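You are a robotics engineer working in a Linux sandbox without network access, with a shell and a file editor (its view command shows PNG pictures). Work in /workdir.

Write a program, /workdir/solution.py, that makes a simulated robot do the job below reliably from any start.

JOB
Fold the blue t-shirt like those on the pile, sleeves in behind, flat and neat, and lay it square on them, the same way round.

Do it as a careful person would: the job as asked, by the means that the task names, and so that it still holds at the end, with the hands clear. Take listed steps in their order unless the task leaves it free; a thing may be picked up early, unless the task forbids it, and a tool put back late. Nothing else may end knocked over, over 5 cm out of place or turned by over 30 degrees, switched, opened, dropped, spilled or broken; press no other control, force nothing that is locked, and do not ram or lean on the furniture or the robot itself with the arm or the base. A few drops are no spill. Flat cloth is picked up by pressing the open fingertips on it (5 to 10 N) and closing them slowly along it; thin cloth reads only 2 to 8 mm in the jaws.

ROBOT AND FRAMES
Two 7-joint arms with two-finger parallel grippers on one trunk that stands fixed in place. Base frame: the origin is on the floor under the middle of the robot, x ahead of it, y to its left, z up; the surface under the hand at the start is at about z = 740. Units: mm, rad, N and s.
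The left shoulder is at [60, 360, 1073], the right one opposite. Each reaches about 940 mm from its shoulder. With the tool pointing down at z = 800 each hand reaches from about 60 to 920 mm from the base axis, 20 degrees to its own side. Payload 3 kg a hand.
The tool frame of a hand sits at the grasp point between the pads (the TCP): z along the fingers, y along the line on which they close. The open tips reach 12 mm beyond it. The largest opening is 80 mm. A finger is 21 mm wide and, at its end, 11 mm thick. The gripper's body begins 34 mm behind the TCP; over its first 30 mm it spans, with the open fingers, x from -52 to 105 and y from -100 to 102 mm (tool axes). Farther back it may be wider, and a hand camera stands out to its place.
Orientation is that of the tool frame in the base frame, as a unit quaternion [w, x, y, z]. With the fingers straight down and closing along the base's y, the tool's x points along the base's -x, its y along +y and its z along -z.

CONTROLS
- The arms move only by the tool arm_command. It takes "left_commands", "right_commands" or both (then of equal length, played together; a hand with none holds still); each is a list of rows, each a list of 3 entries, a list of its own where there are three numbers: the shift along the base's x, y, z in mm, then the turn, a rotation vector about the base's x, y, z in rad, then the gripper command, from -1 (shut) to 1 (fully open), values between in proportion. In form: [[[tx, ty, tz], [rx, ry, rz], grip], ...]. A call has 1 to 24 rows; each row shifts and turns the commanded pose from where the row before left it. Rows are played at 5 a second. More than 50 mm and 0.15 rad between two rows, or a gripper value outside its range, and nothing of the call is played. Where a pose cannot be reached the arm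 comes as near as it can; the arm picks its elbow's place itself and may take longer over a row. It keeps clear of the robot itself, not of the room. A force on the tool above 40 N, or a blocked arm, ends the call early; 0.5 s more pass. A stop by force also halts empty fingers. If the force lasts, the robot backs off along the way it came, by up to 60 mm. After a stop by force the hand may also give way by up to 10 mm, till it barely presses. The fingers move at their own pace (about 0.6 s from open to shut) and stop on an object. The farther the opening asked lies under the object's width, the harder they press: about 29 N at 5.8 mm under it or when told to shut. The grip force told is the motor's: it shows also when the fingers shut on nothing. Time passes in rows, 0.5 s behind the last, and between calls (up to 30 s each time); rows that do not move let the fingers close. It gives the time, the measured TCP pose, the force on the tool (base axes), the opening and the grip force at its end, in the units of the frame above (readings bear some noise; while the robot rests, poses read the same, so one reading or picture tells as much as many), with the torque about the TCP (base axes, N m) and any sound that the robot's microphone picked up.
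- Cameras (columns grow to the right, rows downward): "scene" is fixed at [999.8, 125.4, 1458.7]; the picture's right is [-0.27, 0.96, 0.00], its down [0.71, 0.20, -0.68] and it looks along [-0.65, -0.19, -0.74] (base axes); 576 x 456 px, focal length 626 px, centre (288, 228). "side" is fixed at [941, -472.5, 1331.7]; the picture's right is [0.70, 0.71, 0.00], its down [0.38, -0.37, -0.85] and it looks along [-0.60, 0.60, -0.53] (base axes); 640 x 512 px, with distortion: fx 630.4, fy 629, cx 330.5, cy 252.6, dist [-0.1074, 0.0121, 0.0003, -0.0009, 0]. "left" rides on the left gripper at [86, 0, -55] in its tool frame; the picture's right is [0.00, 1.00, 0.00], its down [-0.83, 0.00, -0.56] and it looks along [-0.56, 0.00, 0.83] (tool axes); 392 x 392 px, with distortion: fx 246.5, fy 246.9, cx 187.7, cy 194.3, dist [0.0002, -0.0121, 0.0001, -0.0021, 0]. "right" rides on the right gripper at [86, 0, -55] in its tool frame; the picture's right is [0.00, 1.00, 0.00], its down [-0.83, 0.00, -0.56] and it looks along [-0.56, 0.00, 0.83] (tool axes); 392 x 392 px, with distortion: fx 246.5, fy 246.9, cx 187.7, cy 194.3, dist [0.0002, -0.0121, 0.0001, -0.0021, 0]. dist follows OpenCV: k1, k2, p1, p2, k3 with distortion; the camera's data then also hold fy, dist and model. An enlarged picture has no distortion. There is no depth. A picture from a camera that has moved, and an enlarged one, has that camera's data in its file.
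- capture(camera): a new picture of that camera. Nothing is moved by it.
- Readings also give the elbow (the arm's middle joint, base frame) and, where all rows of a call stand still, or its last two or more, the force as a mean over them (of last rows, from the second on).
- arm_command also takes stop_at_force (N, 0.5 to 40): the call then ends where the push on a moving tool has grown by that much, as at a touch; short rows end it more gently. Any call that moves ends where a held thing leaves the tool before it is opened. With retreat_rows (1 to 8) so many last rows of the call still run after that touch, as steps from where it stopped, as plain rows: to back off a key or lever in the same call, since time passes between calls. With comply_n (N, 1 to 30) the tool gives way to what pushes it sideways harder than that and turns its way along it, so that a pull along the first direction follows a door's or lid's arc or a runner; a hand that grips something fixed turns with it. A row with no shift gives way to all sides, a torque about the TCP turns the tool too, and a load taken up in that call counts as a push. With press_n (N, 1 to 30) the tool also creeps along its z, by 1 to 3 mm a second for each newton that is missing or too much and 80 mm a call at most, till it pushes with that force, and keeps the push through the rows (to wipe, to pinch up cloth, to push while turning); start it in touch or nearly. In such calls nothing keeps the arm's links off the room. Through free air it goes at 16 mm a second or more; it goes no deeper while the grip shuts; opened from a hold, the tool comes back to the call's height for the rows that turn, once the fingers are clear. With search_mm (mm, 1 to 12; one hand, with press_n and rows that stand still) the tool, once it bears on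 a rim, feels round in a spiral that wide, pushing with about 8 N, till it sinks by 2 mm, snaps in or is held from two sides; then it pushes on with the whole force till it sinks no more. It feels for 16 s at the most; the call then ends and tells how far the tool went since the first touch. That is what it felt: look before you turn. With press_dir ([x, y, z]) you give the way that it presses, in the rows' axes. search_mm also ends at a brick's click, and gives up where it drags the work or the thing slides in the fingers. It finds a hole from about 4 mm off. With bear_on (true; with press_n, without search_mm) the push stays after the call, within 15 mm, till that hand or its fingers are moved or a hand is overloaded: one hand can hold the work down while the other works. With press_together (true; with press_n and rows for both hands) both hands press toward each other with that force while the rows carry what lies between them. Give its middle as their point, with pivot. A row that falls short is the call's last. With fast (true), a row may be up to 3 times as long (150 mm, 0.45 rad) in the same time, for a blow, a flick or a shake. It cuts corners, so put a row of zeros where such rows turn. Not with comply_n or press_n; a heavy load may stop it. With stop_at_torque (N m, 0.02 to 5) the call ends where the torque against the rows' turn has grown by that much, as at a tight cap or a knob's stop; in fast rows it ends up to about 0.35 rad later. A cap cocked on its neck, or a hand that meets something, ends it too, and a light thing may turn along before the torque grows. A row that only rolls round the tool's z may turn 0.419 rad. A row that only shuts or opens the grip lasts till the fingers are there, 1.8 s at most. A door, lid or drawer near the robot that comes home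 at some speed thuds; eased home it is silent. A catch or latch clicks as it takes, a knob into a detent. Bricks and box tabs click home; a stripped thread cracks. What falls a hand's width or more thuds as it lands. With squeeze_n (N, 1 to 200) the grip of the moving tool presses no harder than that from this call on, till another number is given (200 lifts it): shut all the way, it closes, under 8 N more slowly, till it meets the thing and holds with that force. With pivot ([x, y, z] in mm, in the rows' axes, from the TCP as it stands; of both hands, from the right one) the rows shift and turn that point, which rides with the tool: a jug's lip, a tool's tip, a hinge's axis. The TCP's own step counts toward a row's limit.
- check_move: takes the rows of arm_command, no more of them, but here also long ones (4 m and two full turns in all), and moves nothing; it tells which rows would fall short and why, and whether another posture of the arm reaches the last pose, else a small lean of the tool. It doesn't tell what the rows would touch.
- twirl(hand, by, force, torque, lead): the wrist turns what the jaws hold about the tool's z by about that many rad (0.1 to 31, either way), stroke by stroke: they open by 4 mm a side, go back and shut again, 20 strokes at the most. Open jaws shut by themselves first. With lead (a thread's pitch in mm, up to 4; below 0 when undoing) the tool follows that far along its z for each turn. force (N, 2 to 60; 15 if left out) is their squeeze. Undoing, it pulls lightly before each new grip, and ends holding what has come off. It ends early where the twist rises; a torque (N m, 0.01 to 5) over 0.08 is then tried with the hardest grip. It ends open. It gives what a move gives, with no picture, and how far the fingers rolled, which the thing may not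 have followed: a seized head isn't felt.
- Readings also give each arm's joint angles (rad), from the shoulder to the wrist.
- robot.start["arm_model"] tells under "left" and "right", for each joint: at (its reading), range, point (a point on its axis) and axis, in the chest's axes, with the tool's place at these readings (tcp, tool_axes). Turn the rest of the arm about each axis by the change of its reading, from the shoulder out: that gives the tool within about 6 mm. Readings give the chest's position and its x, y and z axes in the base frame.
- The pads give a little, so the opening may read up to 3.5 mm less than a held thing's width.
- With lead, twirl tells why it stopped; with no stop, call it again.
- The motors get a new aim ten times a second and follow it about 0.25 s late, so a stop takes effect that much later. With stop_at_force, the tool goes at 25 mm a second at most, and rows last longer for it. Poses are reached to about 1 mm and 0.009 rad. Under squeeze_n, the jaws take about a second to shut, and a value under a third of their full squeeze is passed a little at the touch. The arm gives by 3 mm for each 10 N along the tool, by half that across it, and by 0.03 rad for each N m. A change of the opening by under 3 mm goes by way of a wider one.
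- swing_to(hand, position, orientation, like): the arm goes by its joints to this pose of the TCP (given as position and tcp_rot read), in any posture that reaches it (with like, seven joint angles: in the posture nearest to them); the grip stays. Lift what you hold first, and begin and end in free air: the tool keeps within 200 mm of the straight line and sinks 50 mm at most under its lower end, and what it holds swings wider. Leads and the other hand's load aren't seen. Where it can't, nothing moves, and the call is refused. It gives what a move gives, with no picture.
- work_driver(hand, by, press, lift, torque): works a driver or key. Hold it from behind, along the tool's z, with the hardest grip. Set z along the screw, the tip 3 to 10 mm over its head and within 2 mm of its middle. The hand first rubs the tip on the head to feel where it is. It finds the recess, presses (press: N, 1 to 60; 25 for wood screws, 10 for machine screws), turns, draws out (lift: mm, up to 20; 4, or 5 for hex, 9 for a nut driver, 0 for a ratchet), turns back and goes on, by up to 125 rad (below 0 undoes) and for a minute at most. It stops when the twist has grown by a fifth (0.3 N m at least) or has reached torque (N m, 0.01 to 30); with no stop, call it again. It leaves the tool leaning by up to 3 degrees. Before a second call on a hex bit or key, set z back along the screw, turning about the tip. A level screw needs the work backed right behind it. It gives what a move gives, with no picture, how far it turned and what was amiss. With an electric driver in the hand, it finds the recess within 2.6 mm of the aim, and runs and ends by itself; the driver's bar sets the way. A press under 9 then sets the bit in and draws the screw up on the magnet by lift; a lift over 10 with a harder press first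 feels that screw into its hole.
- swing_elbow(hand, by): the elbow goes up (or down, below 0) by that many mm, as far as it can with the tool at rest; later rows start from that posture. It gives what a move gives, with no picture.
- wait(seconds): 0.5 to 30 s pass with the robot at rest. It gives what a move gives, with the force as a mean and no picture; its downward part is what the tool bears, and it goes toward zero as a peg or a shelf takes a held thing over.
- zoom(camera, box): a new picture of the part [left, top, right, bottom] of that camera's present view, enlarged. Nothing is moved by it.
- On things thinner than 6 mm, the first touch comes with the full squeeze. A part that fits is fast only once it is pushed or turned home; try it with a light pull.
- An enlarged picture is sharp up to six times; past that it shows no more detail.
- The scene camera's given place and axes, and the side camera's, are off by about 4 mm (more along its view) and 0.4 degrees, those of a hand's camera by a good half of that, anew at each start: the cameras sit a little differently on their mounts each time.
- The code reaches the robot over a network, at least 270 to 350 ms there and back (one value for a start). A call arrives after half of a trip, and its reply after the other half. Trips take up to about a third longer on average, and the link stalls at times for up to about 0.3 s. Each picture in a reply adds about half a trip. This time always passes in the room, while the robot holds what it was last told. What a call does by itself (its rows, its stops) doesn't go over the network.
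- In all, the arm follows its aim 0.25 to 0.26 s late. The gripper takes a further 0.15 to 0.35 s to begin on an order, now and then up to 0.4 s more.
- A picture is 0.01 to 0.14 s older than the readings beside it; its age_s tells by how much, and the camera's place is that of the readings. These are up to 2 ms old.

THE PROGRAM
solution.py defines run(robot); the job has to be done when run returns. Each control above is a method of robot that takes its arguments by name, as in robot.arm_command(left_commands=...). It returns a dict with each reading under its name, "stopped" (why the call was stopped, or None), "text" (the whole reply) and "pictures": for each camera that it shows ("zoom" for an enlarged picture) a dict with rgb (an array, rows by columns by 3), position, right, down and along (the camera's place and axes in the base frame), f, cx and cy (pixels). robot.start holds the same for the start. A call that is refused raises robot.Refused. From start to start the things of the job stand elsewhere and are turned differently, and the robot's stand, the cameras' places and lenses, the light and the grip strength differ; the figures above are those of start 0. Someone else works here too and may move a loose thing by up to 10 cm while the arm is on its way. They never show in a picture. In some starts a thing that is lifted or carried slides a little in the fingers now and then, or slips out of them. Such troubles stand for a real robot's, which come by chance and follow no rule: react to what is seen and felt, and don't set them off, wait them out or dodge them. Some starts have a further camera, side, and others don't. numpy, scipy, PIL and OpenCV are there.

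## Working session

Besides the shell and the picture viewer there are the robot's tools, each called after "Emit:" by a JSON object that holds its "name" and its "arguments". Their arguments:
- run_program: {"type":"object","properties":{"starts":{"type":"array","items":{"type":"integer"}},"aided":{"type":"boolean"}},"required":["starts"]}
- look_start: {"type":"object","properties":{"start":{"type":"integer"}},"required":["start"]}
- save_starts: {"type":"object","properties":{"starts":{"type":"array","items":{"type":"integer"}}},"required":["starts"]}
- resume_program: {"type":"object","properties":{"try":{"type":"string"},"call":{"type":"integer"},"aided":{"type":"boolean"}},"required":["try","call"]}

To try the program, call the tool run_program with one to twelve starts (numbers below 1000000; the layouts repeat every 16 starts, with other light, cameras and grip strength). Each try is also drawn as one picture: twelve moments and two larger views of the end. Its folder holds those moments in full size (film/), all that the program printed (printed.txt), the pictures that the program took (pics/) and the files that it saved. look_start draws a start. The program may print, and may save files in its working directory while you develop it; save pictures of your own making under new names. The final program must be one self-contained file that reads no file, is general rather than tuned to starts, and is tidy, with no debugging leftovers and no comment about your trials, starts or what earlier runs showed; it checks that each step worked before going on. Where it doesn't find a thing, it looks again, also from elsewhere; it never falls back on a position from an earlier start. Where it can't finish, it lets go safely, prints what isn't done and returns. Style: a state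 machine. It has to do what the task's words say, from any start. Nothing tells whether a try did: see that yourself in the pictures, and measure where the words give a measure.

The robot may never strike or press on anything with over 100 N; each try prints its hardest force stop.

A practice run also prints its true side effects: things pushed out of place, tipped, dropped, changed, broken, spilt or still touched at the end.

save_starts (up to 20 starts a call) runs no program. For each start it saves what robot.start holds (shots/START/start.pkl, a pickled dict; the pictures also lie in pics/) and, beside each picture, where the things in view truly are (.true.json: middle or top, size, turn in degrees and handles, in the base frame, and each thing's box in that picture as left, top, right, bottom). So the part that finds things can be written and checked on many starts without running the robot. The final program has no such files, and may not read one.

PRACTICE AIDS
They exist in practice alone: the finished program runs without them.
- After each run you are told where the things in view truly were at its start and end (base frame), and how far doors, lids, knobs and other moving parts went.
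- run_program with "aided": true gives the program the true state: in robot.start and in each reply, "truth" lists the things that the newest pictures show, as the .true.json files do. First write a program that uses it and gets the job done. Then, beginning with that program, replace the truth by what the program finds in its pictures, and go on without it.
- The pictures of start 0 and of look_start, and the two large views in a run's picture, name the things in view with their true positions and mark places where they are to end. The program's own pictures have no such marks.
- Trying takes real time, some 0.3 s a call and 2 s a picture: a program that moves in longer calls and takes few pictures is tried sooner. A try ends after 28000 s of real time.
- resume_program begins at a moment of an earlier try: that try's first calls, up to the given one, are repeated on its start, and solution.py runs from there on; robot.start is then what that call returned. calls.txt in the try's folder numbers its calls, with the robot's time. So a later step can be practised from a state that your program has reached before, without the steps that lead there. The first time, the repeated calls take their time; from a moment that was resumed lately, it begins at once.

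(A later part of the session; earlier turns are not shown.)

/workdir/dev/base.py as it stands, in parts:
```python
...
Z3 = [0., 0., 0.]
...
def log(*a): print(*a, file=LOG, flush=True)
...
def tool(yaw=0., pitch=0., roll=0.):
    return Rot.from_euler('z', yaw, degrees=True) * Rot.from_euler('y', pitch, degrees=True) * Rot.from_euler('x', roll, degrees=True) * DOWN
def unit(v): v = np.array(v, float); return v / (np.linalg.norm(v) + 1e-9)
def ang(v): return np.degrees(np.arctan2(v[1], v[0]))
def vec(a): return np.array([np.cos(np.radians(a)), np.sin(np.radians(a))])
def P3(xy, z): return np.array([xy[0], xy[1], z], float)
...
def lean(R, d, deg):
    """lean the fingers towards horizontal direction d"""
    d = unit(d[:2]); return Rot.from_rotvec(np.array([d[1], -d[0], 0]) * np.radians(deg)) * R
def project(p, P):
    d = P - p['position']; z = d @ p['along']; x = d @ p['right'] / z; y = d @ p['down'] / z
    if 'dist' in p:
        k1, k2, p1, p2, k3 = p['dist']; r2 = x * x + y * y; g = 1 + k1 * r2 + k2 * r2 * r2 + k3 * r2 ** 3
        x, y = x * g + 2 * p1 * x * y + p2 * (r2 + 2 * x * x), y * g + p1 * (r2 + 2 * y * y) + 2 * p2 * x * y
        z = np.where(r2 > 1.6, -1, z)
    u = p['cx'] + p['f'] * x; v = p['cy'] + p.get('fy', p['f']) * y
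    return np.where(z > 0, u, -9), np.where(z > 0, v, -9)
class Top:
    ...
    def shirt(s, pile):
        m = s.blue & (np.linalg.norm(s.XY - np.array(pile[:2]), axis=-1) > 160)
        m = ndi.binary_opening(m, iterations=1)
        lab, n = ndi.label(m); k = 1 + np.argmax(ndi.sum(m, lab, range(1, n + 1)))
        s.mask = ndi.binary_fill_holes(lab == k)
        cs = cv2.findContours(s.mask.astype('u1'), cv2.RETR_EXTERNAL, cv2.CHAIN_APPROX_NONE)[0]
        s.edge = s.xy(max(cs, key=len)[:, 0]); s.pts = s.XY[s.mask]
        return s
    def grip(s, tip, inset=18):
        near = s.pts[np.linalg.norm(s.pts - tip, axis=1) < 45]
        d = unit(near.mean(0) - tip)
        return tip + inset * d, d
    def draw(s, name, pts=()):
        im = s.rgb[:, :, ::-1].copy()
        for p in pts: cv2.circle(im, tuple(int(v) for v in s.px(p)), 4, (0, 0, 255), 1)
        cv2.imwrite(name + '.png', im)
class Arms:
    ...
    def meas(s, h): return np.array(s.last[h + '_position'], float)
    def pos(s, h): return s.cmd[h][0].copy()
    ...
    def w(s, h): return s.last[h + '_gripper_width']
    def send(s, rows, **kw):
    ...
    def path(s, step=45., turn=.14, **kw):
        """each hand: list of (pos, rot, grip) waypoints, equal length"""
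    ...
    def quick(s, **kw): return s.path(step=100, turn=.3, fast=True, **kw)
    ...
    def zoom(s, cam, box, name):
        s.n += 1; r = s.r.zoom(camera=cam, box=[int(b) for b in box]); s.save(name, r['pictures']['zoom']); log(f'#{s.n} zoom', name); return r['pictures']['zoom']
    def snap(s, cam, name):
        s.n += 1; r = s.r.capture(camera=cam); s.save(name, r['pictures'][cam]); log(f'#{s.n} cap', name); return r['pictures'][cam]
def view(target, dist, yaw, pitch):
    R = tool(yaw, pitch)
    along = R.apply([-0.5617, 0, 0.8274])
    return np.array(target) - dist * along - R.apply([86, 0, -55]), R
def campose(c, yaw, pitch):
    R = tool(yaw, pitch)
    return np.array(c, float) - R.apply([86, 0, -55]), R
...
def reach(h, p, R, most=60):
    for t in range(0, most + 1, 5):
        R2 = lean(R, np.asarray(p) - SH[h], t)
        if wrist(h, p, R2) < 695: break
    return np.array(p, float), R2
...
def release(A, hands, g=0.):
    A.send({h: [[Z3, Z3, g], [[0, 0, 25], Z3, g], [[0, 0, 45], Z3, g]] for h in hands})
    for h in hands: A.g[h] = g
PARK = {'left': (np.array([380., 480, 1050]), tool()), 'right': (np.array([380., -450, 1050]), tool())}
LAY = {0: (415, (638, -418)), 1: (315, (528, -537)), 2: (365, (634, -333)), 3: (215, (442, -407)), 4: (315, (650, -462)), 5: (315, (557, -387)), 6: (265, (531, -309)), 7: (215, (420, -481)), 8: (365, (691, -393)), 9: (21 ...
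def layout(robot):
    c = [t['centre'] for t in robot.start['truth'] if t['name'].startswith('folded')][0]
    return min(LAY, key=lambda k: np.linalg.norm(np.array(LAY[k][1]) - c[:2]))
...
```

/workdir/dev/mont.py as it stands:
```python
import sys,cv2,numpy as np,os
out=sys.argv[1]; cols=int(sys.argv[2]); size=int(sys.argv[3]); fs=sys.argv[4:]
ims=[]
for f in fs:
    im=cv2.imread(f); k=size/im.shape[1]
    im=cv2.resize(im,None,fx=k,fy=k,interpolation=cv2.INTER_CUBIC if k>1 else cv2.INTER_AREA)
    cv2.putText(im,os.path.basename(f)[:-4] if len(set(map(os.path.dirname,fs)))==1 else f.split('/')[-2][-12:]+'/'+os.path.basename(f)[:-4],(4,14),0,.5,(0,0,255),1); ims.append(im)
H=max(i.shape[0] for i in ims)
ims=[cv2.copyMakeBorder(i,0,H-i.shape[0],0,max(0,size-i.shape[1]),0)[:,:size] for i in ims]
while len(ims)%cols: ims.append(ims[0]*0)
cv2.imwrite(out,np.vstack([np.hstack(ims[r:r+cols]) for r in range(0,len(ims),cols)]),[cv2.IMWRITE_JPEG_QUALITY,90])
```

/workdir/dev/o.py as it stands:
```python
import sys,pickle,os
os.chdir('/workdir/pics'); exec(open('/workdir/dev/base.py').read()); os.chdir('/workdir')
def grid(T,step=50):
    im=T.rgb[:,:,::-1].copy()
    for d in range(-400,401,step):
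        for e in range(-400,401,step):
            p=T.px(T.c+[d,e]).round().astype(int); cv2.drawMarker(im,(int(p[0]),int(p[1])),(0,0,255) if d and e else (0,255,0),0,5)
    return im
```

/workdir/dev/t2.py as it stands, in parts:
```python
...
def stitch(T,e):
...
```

View /workdir/pics/m.jpg

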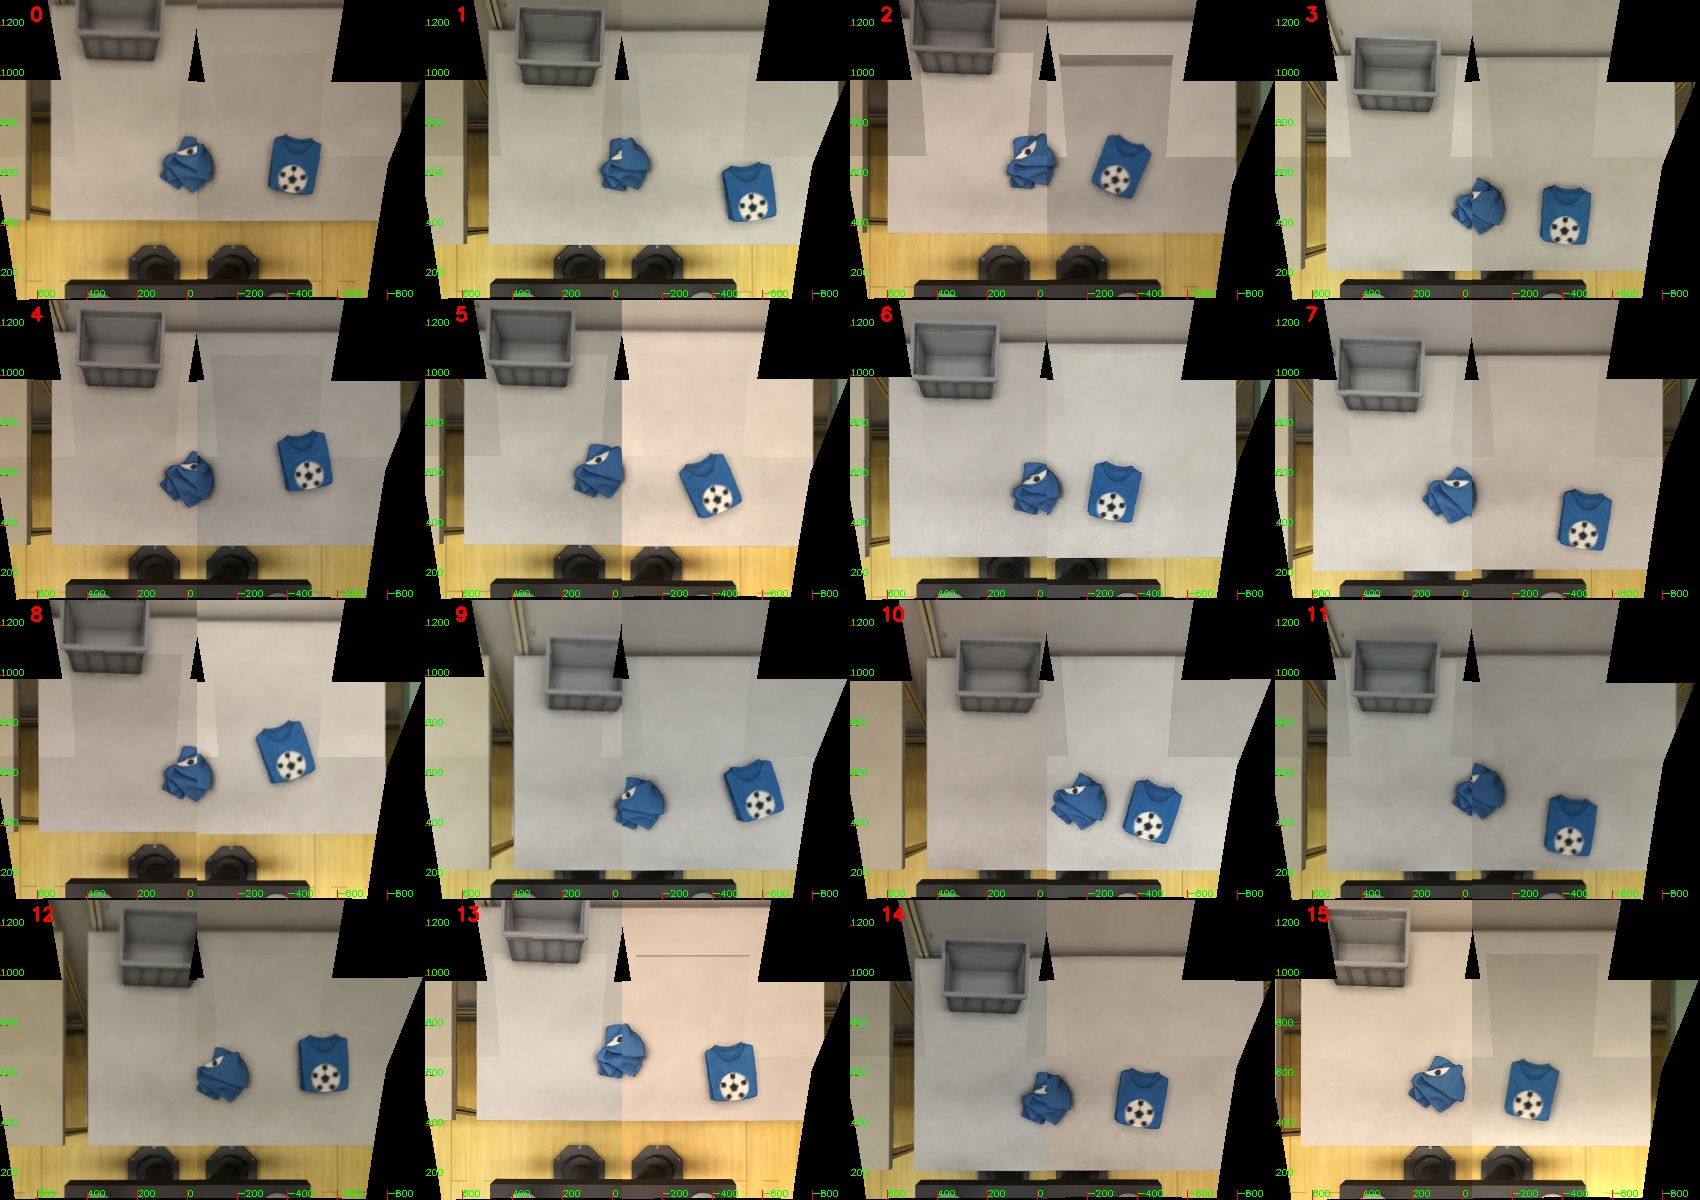

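```bash
cd /workdir; cat > dev/per.py <<'EOF'
def perp(v): return np.array([-v[1], v[0]])
class Shape:
    """outline, corners and seams of the shirt in a Top view"""
    def __init__(s, T):
        s.T = T; e = T.edge
        d = np.r_[0, np.cumsum(np.linalg.norm(np.diff(np.r_[e, e[:1]], axis=0), axis=1))]
        t = np.arange(0, d[-1], 2.)
        e = np.stack([np.interp(t, d, np.r_[e[:, k], e[0, k]]) for k in (0, 1)], 1)
        e = ndi.gaussian_filter1d(e, 1, axis=0, mode='wrap')
        if np.sum(e[:, 0] * np.roll(e[:, 1], -1) - e[:, 1] * np.roll(e[:, 0], -1)) < 0: e = e[::-1]
        s.e = e; s.n = len(e); s.pts = T.pts; s.c = T.pts.mean(0); s.area = len(T.pts) * T.res ** 2
        t = np.roll(e, -6, 0) - np.roll(e, 6, 0); t /= np.linalg.norm(t, axis=1)[:, None] + 1e-9
        s.inward = np.stack([-t[:, 1], t[:, 0]], 1)
        D = np.arange(7, 27.)
        px = T.px(e[:, None] + D[None, :, None] * s.inward[:, None]).astype('f')
        I = cv2.remap(np.log(T.rgb[..., 1:].astype('f').sum(-1) + 8), px[..., 0], px[..., 1], cv2.INTER_LINEAR)
        I = ndi.gaussian_filter1d(I, 5, axis=0, mode='wrap')
        s.stitch = (np.minimum(I[:, :-8], I[:, 8:]) - I[:, 4:-4]).max(1)
        a = e - np.roll(e, 12, 0); b = np.roll(e, -12, 0) - e
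        s.turn = np.degrees(np.arctan2(a[:, 0] * b[:, 1] - a[:, 1] * b[:, 0], (a * b).sum(1)))
        s.corners = np.flatnonzero((s.turn > 35) & (s.turn == ndi.maximum_filter1d(s.turn, 17, mode='wrap')))
    def arc(s, i, j): return np.arange(i, i + (j - i) % s.n + 1) % s.n
    def hem(s):
        best = None
        for i in s.corners:
            for j in s.corners:
                k = s.arc(i, j); w = np.linalg.norm(s.e[j] - s.e[i])
                if not 235 < w < 345 or 2 * len(k) > 1.15 * w: continue
                dev = np.abs((s.e[k] - s.e[i]) @ perp(unit(s.e[j] - s.e[i]))).max()
                sewn = np.mean(s.stitch[k] > .045)
                score = sewn - dev / 100 - abs(w - 310) / 200
                if sewn > .55 and dev < 30 and (best is None or score > best[0]): best = score, i, j
        return best and (s.e[best[1]], s.e[best[2]])
    def frame(s, a, b, half=(120, 185), span=(50, 220)):
        """origin in the middle of the hem, and the way to the collar"""
        o = (a + b) / 2; up = perp(unit(b - a))
        for _ in range(2):
            u = (s.e - o) @ perp(up); v = (s.e - o) @ up; fit = []
            for sg in (1, -1):
                k = (v > span[0]) & (v < span[1]) & (sg * u > half[0]) & (sg * u < half[1])
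                fit.append(np.polyfit(v[k], u[k], 1))
            m = np.mean(fit, 0); o = o + m[1] * perp(up); up = unit(up + m[0] * perp(up))
        return o, up
    def face_up(s):
        g = s.T.rgb.astype('f').sum(-1); inside = ndi.binary_erosion(s.T.mask, iterations=4)
        return np.sum(inside & ~s.T.blue & (g > 1.5 * np.median(g[inside]))) * s.T.res ** 2
EOF
cat > dev/t3.py <<'EOF'
exec(open('/workdir/dev/o.py').read()); exec(open('/workdir/dev/per.py').read())
import glob
for f in sorted(glob.glob('runs/010_start*/[ab][0-3]_z.pkl')):
    pic=pickle.load(open(f,'rb')); k=int(f.split('start')[1].split('/')[0])
    r=pic['along']+pic['right']*(196-pic['cx'])/pic['f']+pic['down']*(196-pic['cy'])/pic['f']; c=pic['position']+r*(746-pic['position'][2])/r[2]
    t=time.time(); T=Top(pic,c,half=330,res=1.).shirt(LAY[k][1]); S=Shape(T); h=S.hem()
    print(f, S.area, len(S.corners), h and np.round(h).tolist(), h and np.round(S.frame(*h),2).tolist(), S.face_up(), round(time.time()-t,2))
EOF
python3 dev/t3.py; grep -n "zoom\|cap" runs/010_start1/log.txt runs/010_start3/log.txt runs/010_start4/log.txt| cut -c1-60
```

```text
runs/010_start1/a0_z.pkl 31237.0 9 None None 0.0 0.35
runs/010_start1/a1_z.pkl 53289.0 6 None None 0.0 0.22
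runs/010_start1/a2_z.pkl 71544.0 6 None None 0.0 0.19
runs/010_start1/b1_z.pkl 97882.0 8 None None 0.0 0.18
runs/010_start1/b2_z.pkl 105339.0 6 [[642.0, -107.0], [639.0, 194.0]] [[640.53, 45.68], [-1.0, -0.05]] 791.0 0.18
runs/010_start1/b3_z.pkl 119010.0 7 [[331.0, 184.0], [330.0, -120.0]] [[330.6, 30.29], [1.0, -0.05]] 0.0 0.19
runs/010_start3/a0_z.pkl 31320.0 10 None None 0.0 0.17
runs/010_start3/a1_z.pkl 56037.0 7 None None 0.0 0.25
runs/010_start3/a2_z.pkl 66948.0 6 None None 99.0 0.2
runs/010_start3/b1_z.pkl 108283.0 6 [[622.0, -101.0], [620.0, 203.0]] [[620.85, 64.22], [-0.99, -0.13]] 1253.0 0.18
runs/010_start3/b2_z.pkl 92843.0 7 None None 0.0 0.19
runs/010_start3/b3_z.pkl 92930.0 7 None None 0.0 0.23
runs/010_start4/a0_z.pkl 30538.0 10 None None 0.0 0.2
runs/010_start4/a1_z.pkl 50878.0 6 None None 0.0 0.18
runs/010_start4/a2_z.pkl 46825.0 6 None None 0.0 0.22
runs/010_start4/b1_z.pkl 87469.0 8 None None 0.0 0.21
runs/010_start4/b2_z.pkl 96238.0 5 [[590.0, -121.0], [616.0, 173.0]] [[603.08, 29.18], [-1.0, 0.09]] 0.0 0.19
runs/010_start4/b3_z.pkl 96837.0 5 [[590.0, -121.0], [616.0, 172.0]] [[603.42, 29.18], [-1.0, 0.09]] 0.0 0.18
runs/010_start7/a0_z.pkl 31435.0 10 None None 0.0 0.16
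runs/010_start7/a1_z.pkl 40817.0 5 None None 0.0 0.16
runs/010_start7/a2_z.pkl 56388.0 6 None None 0.0 0.17
runs/010_start7/b1_z.pkl 87413.0 9 None None 542.0 0.21
runs/010_start7/b2_z.pkl 102466.0 5 [[643.0, -103.0], [598.0, 208.0]] [[620.19, 53.5], [-0.99, -0.1]] 0.0 0.16
runs/010_start7/b3_z.pkl 124257.0 7 [[340.0, 178.0], [329.0, -125.0]] [[334.63, 28.38], [1.0, 0.07]] 6288.0 0.18
runs/010_start1/log.txt:2:#2 cap a0_raw
runs/010_start1/log.txt:3:#3 zoom a0_z
runs/010_start1/log.txt:11:#11 cap a1_raw
runs/010_start1/log.txt:12:#12 zoom a1_z
runs/010_start1/log.txt:21:#20 cap a2_raw
runs/010_start1/log.txt:22:#21 zoom a2_z
runs/010_start1/log.txt:32:#27 cap b0_hang
runs/010_start1/log.txt:36:#31 cap b1_raw
runs/010_start1/log.txt:37:#32 zoom b1_z
runs/010_start1/log.txt:46:#38 cap b1_hang
runs/010_start1/log.txt:50:#42 cap b2_raw
runs/010_start1/log.txt:51:#43 zoom b2_z
runs/010_start1/log.txt:60:#49 cap b2_hang
runs/010_start1/log.txt:64:#53 cap b3_raw
runs/010_start1/log.txt:65:#54 zoom b3_z
runs/010_start3/log.txt:2:#2 cap a0_raw
runs/010_start3/log.txt:3:#3 zoom a0_z
runs/010_start3/log.txt:11:#11 cap a1_raw
runs/010_start3/log.txt:12:#12 zoom a1_z
runs/010_start3/log.txt:21:#20 cap a2_raw
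runs/010_start3/log.txt:22:#21 zoom a2_z
runs/010_start3/log.txt:32:#27 cap b0_hang
runs/010_start3/log.txt:36:#31 cap b1_raw
runs/010_start3/log.txt:37:#32 zoom b1_z
runs/010_start3/log.txt:46:#38 cap b1_hang
runs/010_start3/log.txt:50:#42 cap b2_raw
runs/010_start3/log.txt:51:#43 zoom b2_z
runs/010_start3/log.txt:58:#48 cap b2_hang
runs/010_start3/log.txt:62:#52 cap b3_raw
runs/010_start3/log.txt:63:#53 zoom b3_z
runs/010_start4/log.txt:2:#2 cap a0_raw
runs/010_start4/log.txt:3:#3 zoom a0_z
runs/010_start4/log.txt:11:#11 cap a1_raw
runs/010_start4/log.txt:12:#12 zoom a1_z
runs/010_start4/log.txt:21:#20 cap a2_raw
runs/010_start4/log.txt:22:#21 zoom a2_z
runs/010_start4/log.txt:32:#27 cap b0_hang
runs/010_start4/log.txt:36:#31 cap b1_raw
runs/010_start4/log.txt:37:#32 zoom b1_z
runs/010_start4/log.txt:46:#38 cap b1_hang
runs/010_start4/log.txt:50:#42 cap b2_raw
runs/010_start4/log.txt:51:#43 zoom b2_z
runs/010_start4/log.txt:58:#48 cap b2_hang
runs/010_start4/log.txt:62:#52 cap b3_raw
runs/010_start4/log.txt:63:#53 zoom b3_z
```

```bash
cd /workdir; cat > dev/e8.py <<'EOF'
def look2(A, c, pile, name, H=1300, z=746):
    up = lambda h: (A.pos(h) * [1, 1, 0] + [0, 0, max(860, A.pos(h)[2])],)
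    A.quick(left=[up('left'), campose([c[0] - 110, c[1], H], 0, 14) + (1.,)], right=[up('right'), PARK['right']])
    pic = A.snap('left', name + '_raw')
    T = Top(pic, c).shirt(pile)
    u, v = project(pic, np.c_[T.edge, np.full(len(T.edge), 746)])
    r = max(np.ptp(u), np.ptp(v)) / 2 + 8; m = np.clip([(u.min() + u.max()) / 2, (v.min() + v.max()) / 2], r, 392 - r)
    T = Top(A.zoom('left', [m[0] - r, m[1] - r, m[0] + r, m[1] + r], name + '_z'), c, half=330, res=1., z=z).shirt(pile)
    T.draw(name)
    return Shape(T)
def pinch2(A, goals, opening=40, z0=753.3, mode=0):
    g = opening / 40 - 1
    A.quick(**{h: [(P3(xy, max(min(A.pos(h)[2], 950), 860)), R, g), (P3(xy, 800), R, g)] for h, (xy, R) in goals.items()})
    A.path(**{h: [(P3(xy, 772),), (P3(xy, 760),), (P3(xy, 755),), (P3(xy, z0),)] for h, (xy, R) in goals.items()})
    rows = {}
    for h in goals:
        F = A.last[h + '_ft_force'][2]; dz = max(0, F - 9) * .3
        if mode == 0: rows[h] = [[[0, 0, dz], Z3, -1.]]
        else: rows[h] = [[[0, 0, dz], [0, 0, .004], (g - 1) / 2]] + [[Z3, [0, 0, -.004], -1.]] + [[Z3, Z3, -1.]] * 3
        rows[h] += [[[0, 0, 8], Z3, -1.]]
        A.g[h] = -1.
    A.send(rows)
    return all(A.w(h) > 1 for h in goals)
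def hem_lay(A, S, a, b, xn, yc, x_far, name, mode, inset=8):
    up = perp(unit(b - a)); t = unit(b - a)
    gl, gr = sorted([a + 12 * t + inset * up, b - 12 * t + inset * up], key=lambda p: -p[1])
    S.T.draw(name + '_g', [gl, gr]); yaw = ang(gl - gr) - 90
    ok = pinch2(A, {'left': reach('left', P3(gl, 753), tool(yaw), 15), 'right': reach('right', P3(gr, 753), tool(yaw), 15)}, mode=mode)
    log('held', ok); D = np.linalg.norm(gl - gr) / 2; L = 420
    def seq(*w, **kw): return A.path(left=[reach('left', [x, yc + D, z], tool(0, -p)) for x, z, p in w], right=[reach('right', [x, yc - D, z], tool(0, -p)) for x, z, p in w], **kw)
    xm = (gl[0] + gr[0]) / 2
    seq((xm, 740 + L * .6, 0), (x_far, 740 + L + 50, 20), step=75, turn=.25, fast=True)
    A.send({'left': [[[0, 4, 0], Z3, -1.]] * 6, 'right': [[[0, -4, 0], Z3, -1.]] * 6}, stop_at_force=2.5)
    D = (A.meas('left')[1] - A.meas('right')[1]) / 2 - 2; log('stretched', 2 * D + 4)
    A.snap('side' if 'side' in A.cams else 'scene', name + '_hang')
    seq((x_far - 45, 740 + L - 45, 20), (xn + L - 55, 740 + L - 60, 20), (xn + 50, 790, 20), (xn, 762, 20), step=55, turn=.2, fast=True)
    release(A, ['left', 'right'])
def tip(S, o, up, sg):
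    u = (S.e - o) @ perp(up) * sg; v = (S.e - o) @ up
    return S.e[np.argmax(np.where(v > 200, u + .2 * v, -999))]
def fold_over(A, S, o, up, sg, name, mode, w=88):
    side = perp(up) * sg; far, near = ('left', 'right') if side[1] > 0 else ('right', 'left')
    u = (S.e - o) @ side; v = (S.e - o) @ up
    edge = u[(abs(v - 30) < 8)].max()
    p2 = o + 30 * up + (edge - 8) * side
    p1, d = S.T.grip(tip(S, o, up, sg), 14)
    S.T.draw(name + '_g', [p1, p2])
    Rn = tool(ang(up) + (90 if near == 'right' else -90)); Rf = tool(ang(up))
    ok = pinch2(A, {far: reach(far, P3(p1, 753), Rf, 20), near: (p2, Rn)}, mode=mode); log('held', ok)
    W = {far: [], near: []}
    for th in np.radians([30, 60, 90, 120, 150, 170, 180]):
        for h, p, R, k in ((far, p1, Rf, .65), (near, p2, Rn, .8)):
            r = (p - o) @ side - w; q = p - side * r * (1 - np.cos(th))
            W[h].append(reach(h, P3(q, 764 + k * r * np.sin(th)), lean(R, side, 22 * th / np.pi if h == near else 0), 25))
    A.path(**W)
    release(A, ['left', 'right'])
def half_over(A, S, o, up, name, mode, sep=130):
    side = perp(up); v = (S.pts - o) @ up; v0 = np.percentile(v, .3); v1 = np.percentile(v, 99.7)
    u = (S.pts - o) @ side; um = (np.percentile(u[v < 100], 1) + np.percentile(u[v < 100], 99)) / 2
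    u1 = (np.percentile(u[v > 300], 1) + np.percentile(u[v > 300], 99)) / 2; log('strip', v0, v1, um, u1, np.ptp(u))
    P = {h: o + (v0 + 9) * up + (um + s * sep / 2) * side for h, s in (('left', 1), ('right', -1))}
    R = {h: lean(tool(ang(up)), -s * side, 0) for h, s in (('left', 1), ('right', -1))}
    R = {h: lean(tool(ang(up) - 90 * s), -s * side, 12) for h, s in (('left', 1), ('right', -1))}
    S.T.draw(name + '_g', P.values())
    ok = pinch2(A, {h: (P[h], R[h]) for h in P}, mode=mode, opening=36, z0=754.5); log('held', ok)
    r = (v1 - 18 - v0 - 18) / 2
    A.path(**{h: [reach(h, P3(P[h] + up * r * (1 - np.cos(th)) + side * (u1 - um) * th / np.pi, 775 + .7 * r * np.sin(th)), R[h], 25) for th in np.radians([25, 50, 75, 100, 125, 150, 170, 180])] for h in P}, step=60, fast=True)
    release(A, ['left', 'right'])
def fold_under(A, S, o, up, sg, name, mode, w=86):
    side = perp(up) * sg; far, near = ('left', 'right') if side[1] > 0 else ('right', 'left')
    u = (S.e - o) @ side; v = (S.e - o) @ up
    top = v[abs(u - w) < 6].max()
    P = {near: o + 16 * up + w * side, far: o + (top - 20) * up + w * side}; R = tool(ang(up))
    S.T.draw(name + '_g', P.values())
    ok = pinch2(A, {h: reach(h, P3(P[h], 753), R, 20) for h in P}, mode=mode); log('held', ok)
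    A.path(**{h: [reach(h, P3(P[h] + du * side, 753 + z), R, 25) for du, z in ((-60, 90), (-140, 175))] for h in P}, step=60, fast=True)
    A.path(**{h: [reach(h, P3(P[h] + du * side, 753 + z), R, 25) for du, z in ((-135, 130), (-70, 50), (-5, 16), (0, 8))] for h in P})
    release(A, ['left', 'right'])
def place(A, g, yaw0, turn, toward, pile, pup, name, mode, opening, z0):
    A.quick(left=[PARK['left']])
    ok = pinch2(A, {'right': (g, tool(yaw0))}, mode=mode, opening=opening, z0=z0); log('held', ok)
    R1 = tool(yaw0 + turn); pc = np.array(pile[:2])
    A.path(right=[(P3(g + 25 * toward, 830),), (P3(g + 100 * toward, 930),), (P3(g + 160 * toward, 1040),)])
    A.snap('side' if 'side' in A.cams else 'scene', name + '_hang')
    A.path(right=[reach('right', P3(g + 160 * toward + (pc + 115 * pup - g - 160 * toward) * f, 1040), tool(yaw0 + turn * f)) for f in (.25, .5, .75, 1)], turn=.2, fast=True)
    A.snap('scene', name + '_hang2')
    A.path(right=[reach('right', P3(pc + d * pup, 782 + z), R1) for d, z in ((112, 212), (80, 180), (-80, 50), (-105, 26))])
    release(A, ['right'], g=.6)
def pile_look(A, pile, name):
    A.quick(right=[(A.pos('right') * [1, 1, 0] + [0, 0, 920],), campose([pile[0] - 60, pile[1], 1150], 0, 25) + (1.,)])
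    A.snap('right', name)
    A.quick(right=[view([pile[0], pile[1], 780], 330, 60, -18)]); A.snap('right', name + '_obl')
def run(robot):
    A = Arms(robot); k = layout(robot); x0, _ = LAY[k]; A.cams = ['side'] if k in SIDE else []
    top = [t for t in robot.start['truth'] if t['name'].startswith('folded')][0]; pile = top['centre']; pup = vec(top['yaw'] + 90)
    mode = {1: 0, 7: 1, 3: 1, 4: 0}[k]
    xn = max(x0 + 30, 320); yc = np.clip(pile[1] + 450, 30, 150); c = np.array([xn + 200, yc])
    S = look2(A, c, pile, 'c0')
    hem_lay(A, S, *S.hem(), xn, yc, min(xn + 480, x0 + 590), 'c0', mode)
    S = look2(A, c, pile, 'c1'); o, up = S.frame(*S.hem()); log('frame', o, up, S.face_up())
    if S.face_up() < 500:
        fold_over(A, S, o, up, 1, 'c1', mode)
        S = look2(A, c, pile, 'c2')
        fold_over(A, S, o, up, -1, 'c2', mode)
        S = look2(A, c, pile, 'c3', z=750)
        half_over(A, S, o, up, 'c3', mode)
        S = look2(A, c + [80, 0], pile, 'c4', H=1150, z=755)
        v = (S.pts - o) @ up; u = (S.pts - o) @ perp(up); g = o + (np.percentile(v, .5) + 14) * up + (np.percentile(u, 1) + np.percentile(u, 99)) / 2 * perp(up)
        S.T.draw('c4_g', [g])
        place(A, g, ang(up) + 90, ang(pup) - ang(up) - 180, up, pile, pup, 'c4', mode, 64, 756)
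    else:
        fold_under(A, S, o, up, 1, 'c1', mode)
        S = look2(A, c, pile, 'c2')
        fold_under(A, S, o, up, -1, 'c2', mode)
        S = look2(A, c, pile, 'c3', z=750)
        v = (S.pts - o) @ up; u = (S.pts - o) @ perp(up); g = o + (np.percentile(v, 99.7) - 215) * up + (np.percentile(u, 1) + np.percentile(u, 99)) / 2 * perp(up)
        S.T.draw('c3_g', [g])
        place(A, g, ang(up) + 90, ang(pup) - ang(up), up * .6, pile, pup, 'c4', mode, 50, 754)
    pile_look(A, pile, 'c5')
EOF
ls shots/*/pics/*side.png | tr '\n' ' '; echo "SIDE=[$(ls shots/*/pics/*side.png | cut -d/ -f2 | tr '\n' ,)]" > dev/side.py; cat dev/side.py; cat dev/base.py dev/side.py dev/per.py dev/e8.py > solution.py
```

```text
shots/0/pics/000_side.png shots/1/pics/000_side.png shots/10/pics/000_side.png shots/11/pics/000_side.png shots/12/pics/000_side.png shots/13/pics/000_side.png shots/14/pics/000_side.png shots/15/pics/000_side.png shots/2/pics/000_side.png shots/3/pics/000_side.png shots/4/pics/000_side.png shots/5/pics/000_side.png shots/6/pics/000_side.png shots/7/pics/000_side.png shots/8/pics/000_side.png shots/9/pics/000_side.png SIDE=[0,1,10,11,12,13,14,15,2,3,4,5,6,7,8,9,]
```

Emit:
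{"name": "resume_program", "arguments": {"try": "010_start1", "call": 41, "aided": true}}

```text
start 1: the program crashed; ended at 112 s after 3 calls; force stops 0; side effects: none; picture: runs/012_start1/film.png
truly, at the start (base frame, mm): blue t-shirt middle [641.0, -51.0, 762.0]; folded blue t-shirt middle [528.0, -537.0, 771.0], turned -82.0 degrees; folded blue t-shirt middle [539.0, -526.0, 750.0], turned -84.0 degrees
truly, at the end (base frame, mm): blue t-shirt middle [580.0, -272.0, 755.0]; folded blue t-shirt middle [528.0, -537.0, 771.0], turned -82.0 degrees; folded blue t-shirt middle [539.0, -526.0, 750.0], turned -84.0 degrees
Traceback (most recent call last):
  File "solution.py", line 302, in run
    hem_lay(A, S, *S.hem(), xn, yc, min(xn + 480, x0 + 590), 'c0', mode)
    ~~~~~~~^^^^^^^^^^^^^^^^^^^^^^^^^^^^^^^^^^^^^^^^^^^^^^^^^^^^^^^^^^^^^
TypeError: Value after * must be an iterable, not NoneType
```

Emit:
{"name": "resume_program", "arguments": {"try": "010_start7", "call": 41, "aided": true}}

```text
start 7: the program crashed; ended at 117 s after 3 calls; force stops 0; side effects: none; picture: runs/013_start7/film.png
truly, at the start (base frame, mm): blue t-shirt middle [519.0, 36.0, 762.0]; folded blue t-shirt middle [420.0, -481.0, 771.0], turned -99.0 degrees; folded blue t-shirt middle [430.0, -485.0, 750.0], turned -102.0 degrees; grey returns bin middle [940.0, 320.0, 787.0], turned -2.0 degrees
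truly, at the end (base frame, mm): blue t-shirt middle [563.0, -231.0, 757.0]; folded blue t-shirt middle [420.0, -481.0, 771.0], turned -99.0 degrees; folded blue t-shirt middle [430.0, -485.0, 750.0], turned -102.0 degrees
Traceback (most recent call last):
  File "solution.py", line 302, in run
    hem_lay(A, S, *S.hem(), xn, yc, min(xn + 480, x0 + 590), 'c0', mode)
    ~~~~~~~^^^^^^^^^^^^^^^^^^^^^^^^^^^^^^^^^^^^^^^^^^^^^^^^^^^^^^^^^^^^^
TypeError: Value after * must be an iterable, not NoneType
```

```bash
cd /workdir; ls -ld --time-style=full-iso runs/01[2-9]*; ls -l --time-style=full-iso runs/01[2-9]*/c0.png
```

```text
drwxr-xr-x 4 agent agent 4096 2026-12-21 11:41:14.703793480 +0000 runs/012_start1
drwxr-xr-x 4 agent agent 4096 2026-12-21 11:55:25.783822812 +0000 runs/013_start7
-rw-r--r-- 1 agent agent 168583 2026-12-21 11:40:58.707792929 +0000 runs/012_start1/c0.png
-rw-r--r-- 1 agent agent 176684 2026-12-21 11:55:07.983822199 +0000 runs/013_start7/c0.png
```

View /workdir/runs/012_start1/film.png

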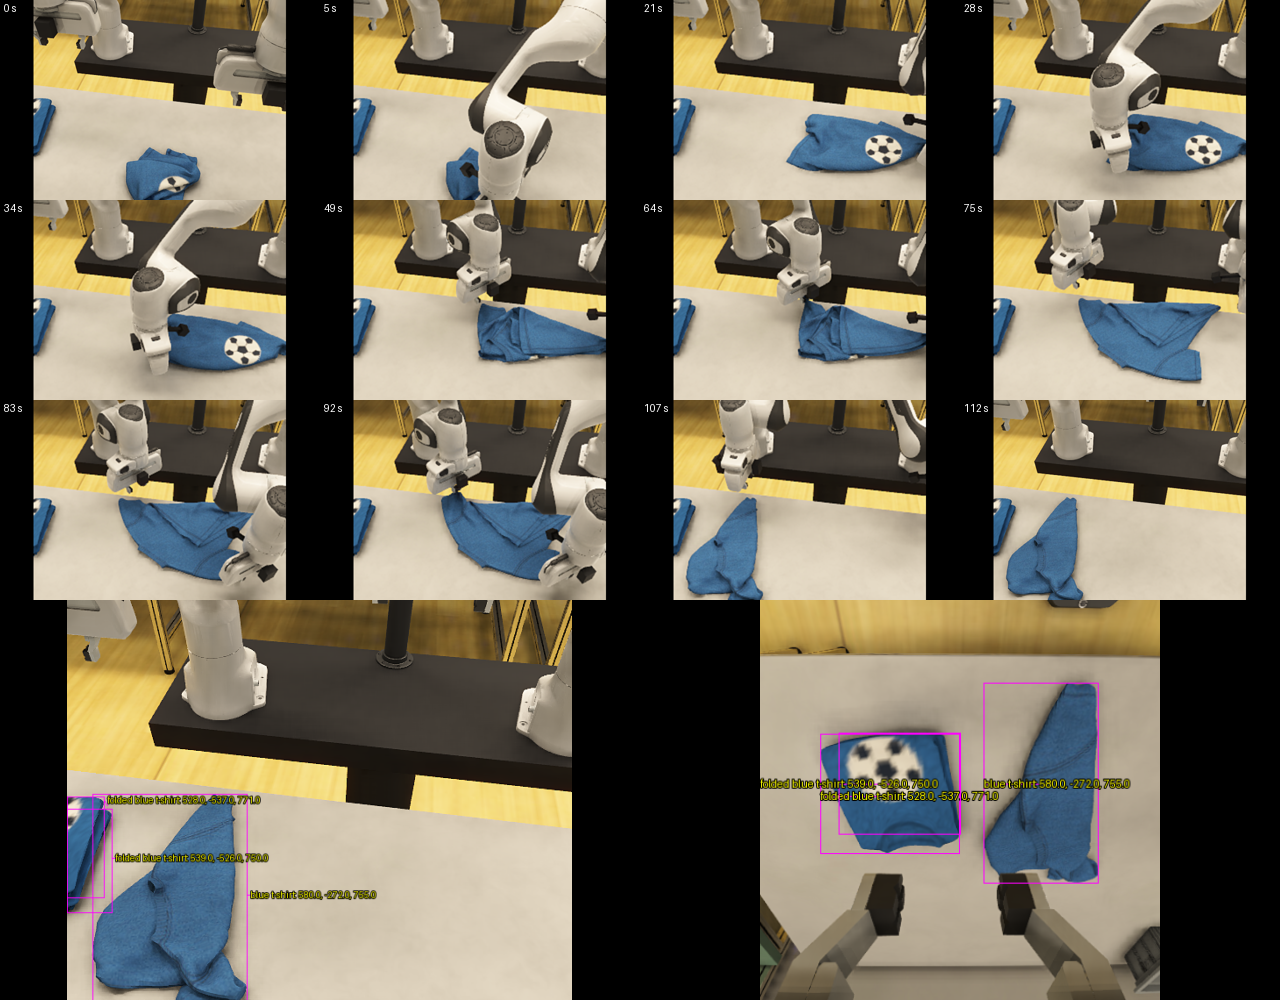

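```bash
cd /workdir; cat runs/012_start1/calls.txt | tail -8; cat runs/012_start1/log.txt | cut -c1-250; ls runs/012_start1 runs/012_start1/pics runs/012_start1/film; cut -c1-250 runs/010_start1/log.txt | sed -n 1,50p; python3 dev/mont.py pics/m.jpg 2 500 runs/012_start1/c0_raw.png runs/013_start7/c0_raw.png
```

```text
37 99.0 s arm_command
38 99.2 s capture
39 103.0 s arm_command
40 107.5 s arm_command
41 109.5 s arm_command
42 110.7 s arm_command
43 111.0 s capture
44 111.7 s zoom
#1 [110.7 real 1] n=2  l:[ 505   28 1229] e=[-0.  -2.   2.8] w=79.7 F=[0.3, 0.0, -0.1] r:[ 381 -448 1049] e=[ 0.9  1.7 -0.7] w=40.0 F=[-0.6, 0.7, 0.1]
#2 cap c0_raw
#3 zoom c0_z
runs/012_start1:
c0.png
c0_raw.pkl
c0_raw.png
c0_z.pkl
c0_z.png
calls.txt
film
film.png
log.txt
pics
printed.txt
solution.py

runs/012_start1/film:
00_0s.png
01_5s.png
02_21s.png
03_28s.png
04_34s.png
05_49s.png
06_64s.png
07_75s.png
08_83s.png
09_92s.png
10_107s.png
11_112s.png

runs/012_start1/pics:
058_left.json
058_left.png
059_zoom.json
059_zoom.png
#1 [1.6 real 1] n=3  l:[ 602  -51 1025] e=[ 0.6 -0.3 -0.8] w=79.7 F=[-1.4, -0.6, -0.1] r:[ 381 -448 1051] e=[0.8 1.7 1.3] w=80.3 F=[-1.4, -1.1, -0.2]
#2 cap a0_raw
#3 zoom a0_z
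#4 [5.1 real 2] n=6  l:[724   0 799] e=[ 0.7  2.7 -1.3] w=44.7 F=[0.3, 0.0, -0.4]
#5 [6.7 real 7] n=4  l:[725  -3 755] e=[ 1.1 -0.5  1.8] w=45.0 F=[-0.3, 0.0, 3.9]
#6 [15.7 real 71] n=7  l:[724  -3 787] e=[ 0.1 -0.  -1.2] w=4.0 F=[-0.2, -0.6, -0.9]
#7 [18.2 real 34] n=8  l:[ 483 -160 1290] e=[-2.   0.2 -0.4] w=4.1 F=[-0.4, -0.3, 0.3]
#8 [21.9 real 42] n=14  l:[486 321 766] e=[ 0.7  1.  -1.7] w=4.1 F=[-0.6, -0.3, 0.7]
#9 [23.7 real 12] n=3  l:[487 320 837] e=[ 1.7 -0.3 -0.8] w=39.8 F=[0.2, 0.9, -0.5]
#10 [25.9 real 1] n=6  l:[ 502   28 1226] e=[ 1.6 -2.3 -0.1] w=79.6 F=[-0.5, -0.1, -0.5] r:[ 381 -448 1052] e=[0.6 1.9 1.6] w=80.3 F=[-0.5, 0.2, 0.4]
#11 cap a1_raw
#12 zoom a1_z
length 461.5639175672206
#13 [29.3 real 2] n=6  l:[574 -91 801] e=[0.8 0.3 0.6] w=44.7 F=[-0.4, 0.2, 0.0]
#14 [31.0 real 8] n=4  l:[574 -91 755] e=[0.3 0.3 1.3] w=44.7 F=[0.4, 0.3, 3.0]
#15 [34.7 real 28] n=7  l:[573 -91 788] e=[-0.4 -0.1 -0.7] w=3.2 F=[0.0, 0.3, -0.1]
#16 [36.9 real 21] n=6  l:[ 486 -158 1290] e=[ 0.7  1.5 -0.2] w=3.2 F=[1.0, -0.2, -1.3]
#17 [40.6 real 29] n=14  l:[485 319 765] e=[ 0.3 -0.8 -3.4] w=3.4 F=[-0.5, 1.4, 1.6]
#18 [42.4 real 14] n=3  l:[486 322 835] e=[ 1.5  1.5 -2.7] w=40.4 F=[0.1, 0.4, -0.8]
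#19 [44.6 real 5] n=6  l:[ 500   30 1226] e=[-0.4  0.4 -0. ] w=79.9 F=[0.2, 0.7, -0.9] r:[ 381 -448 1051] e=[0.9 1.9 1.4] w=80.3 F=[0.0, 0.5, -0.4]
#20 cap a2_raw
#21 zoom a2_z
length 466.9411097772395
#22 [48.3 real 2] n=7  l:[472 332 799] e=[-1.9 -3.1 -0.9] w=44.8 F=[-1.0, -0.5, 1.8] r:[358 -82 802] e=[1.  0.4 1.7] w=45.1 F=[-2.0, -0.4, 2.0]
#23 [50.0 real 8] n=4  l:[475 334 753] e=[ 1.  -1.1 -0.1] w=44.8 F=[-0.4, -0.6, 0.4] r:[357 -82 754] e=[0.4 0.5 1. ] w=45.1 F=[0.6, -1.1, 4.3]
#24 [53.3 real 32] n=7  l:[475 335 787] e=[ 1.1 -0.  -1.3] w=5.8 F=[0.3, 0.2, -0.6] r:[357 -82 787] e=[-0.1  0.6 -1.3] w=3.8 F=[0.7, 1.1, -0.1]
held True
span 432.96551495469123
#25 [55.6 real 30] n=7  l:[ 681  246 1109] e=[ 0.6 -0.7 -1.1] w=5.8 F=[0.5, 0.1, -0.4] r:[ 680 -186 1109] e=[ 0.4  0.2 -1.2] w=3.8 F=[0.0, -0.2, 0.1]
#26 [58.4 real 28] n=16 stopped in row 9 (right hand): the force on the tool changed by as much as was asked; the commanded pose now lies on the row's line, as far along as the tool got l:[ 680  281 1110] e=[0. 0. 0.] w=5.8 F=[0.1, -1.6, -1.1] r:[ 67
stretched 504.0
#27 cap b0_hang
#28 [62.0 real 42] n=11  l:[350 278 766] e=[ 0.5  0.5 -1.8] w=5.8 F=[0.0, -1.7, 0.1] r:[ 352 -220  773] e=[ 1.8 -2.2  5. ] w=3.7 F=[0.2, 2.0, 0.4]
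#29 [63.8 real 19] n=3  l:[350 277 837] e=[ 0.5 -0.9 -1.1] w=39.9 F=[-1.1, 0.0, -0.6] r:[ 352 -219  843] e=[ 2.2 -0.7  5.4] w=39.6 F=[1.1, 0.4, -1.5]
#30 [66.7 real 4] n=6  l:[ 499   29 1229] e=[-1.5 -0.7  2.9] w=79.7 F=[-0.3, 0.1, 0.0] r:[ 380 -447 1053] e=[0.3 3.2 2.7] w=39.6 F=[0.1, 0.3, 0.9]
#31 cap b1_raw
#32 zoom b1_z
#33 [71.4 real 2] n=6  l:[602 173 799] e=[-0.3  1.4 -0.8] w=45.2 F=[0.5, -0.9, 0.3] r:[ 326 -175  800] e=[ 1.3  3.1 -0.1] w=44.7 F=[-0.4, 0.2, 0.1]
#34 [73.0 real 7] n=4  l:[602 172 755] e=[-0.3  0.6  1.4] w=45.2 F=[-0.5, 0.4, 2.7] r:[ 325 -178  754] e=[-0.5  0.   0.6] w=44.9 F=[-0.8, 0.5, 0.4]
#35 [76.8 real 43] n=7  l:[601 173 789] e=[-1.6  1.5  0.7] w=3.3 F=[-0.6, -0.1, -0.3] r:[ 325 -178  790] e=[0.3 0.3 1.5] w=4.3 F=[0.8, 0.0, 0.4]
held True
span 446.5148976543331
#36 [79.8 real 36] n=9  l:[ 740  253 1169] e=[-0.2 -0.3 -0.8] w=3.5 F=[1.0, -0.1, 0.1] r:[ 740 -194 1170] e=[-0.2 -1.  -0.2] w=4.3 F=[0.1, 0.5, -0.3]
#37 [82.1 real 17] n=16 stopped in row 7 (right hand): the force on the tool changed by as much as was asked; the commanded pose now lies on the row's line, as far along as the tool got l:[ 740  280 1170] e=[0. 0. 0.] w=3.5 F=[-0.2, -2.0, -1.0] r:[ 7
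stretched 499.7
#38 cap b1_hang
#39 [86.1 real 35] n=13  l:[350 276 767] e=[-0.1  0.2 -1. ] w=3.5 F=[0.1, -0.8, 0.1] r:[ 349 -217  767] e=[-1.1 -1.4 -1. ] w=4.3 F=[0.5, 1.8, -1.0]
#40 [88.4 real 14] n=3  l:[349 275 838] e=[-0.8 -0.5 -0.5] w=40.3 F=[0.7, 0.2, -1.9] r:[ 350 -216  837] e=[ 0.5 -0.4 -0.7] w=39.8 F=[0.9, 0.1, -0.6]
#41 [91.3 real 3] n=6  l:[ 501   33 1224] e=[ 1.   3.2 -2. ] w=80.2 F=[-0.9, 0.8, 0.9] r:[ 379 -450 1050] e=[-1.3 -0.5  0. ] w=39.8 F=[-0.3, 0.9, 0.3]
#42 cap b2_raw
```

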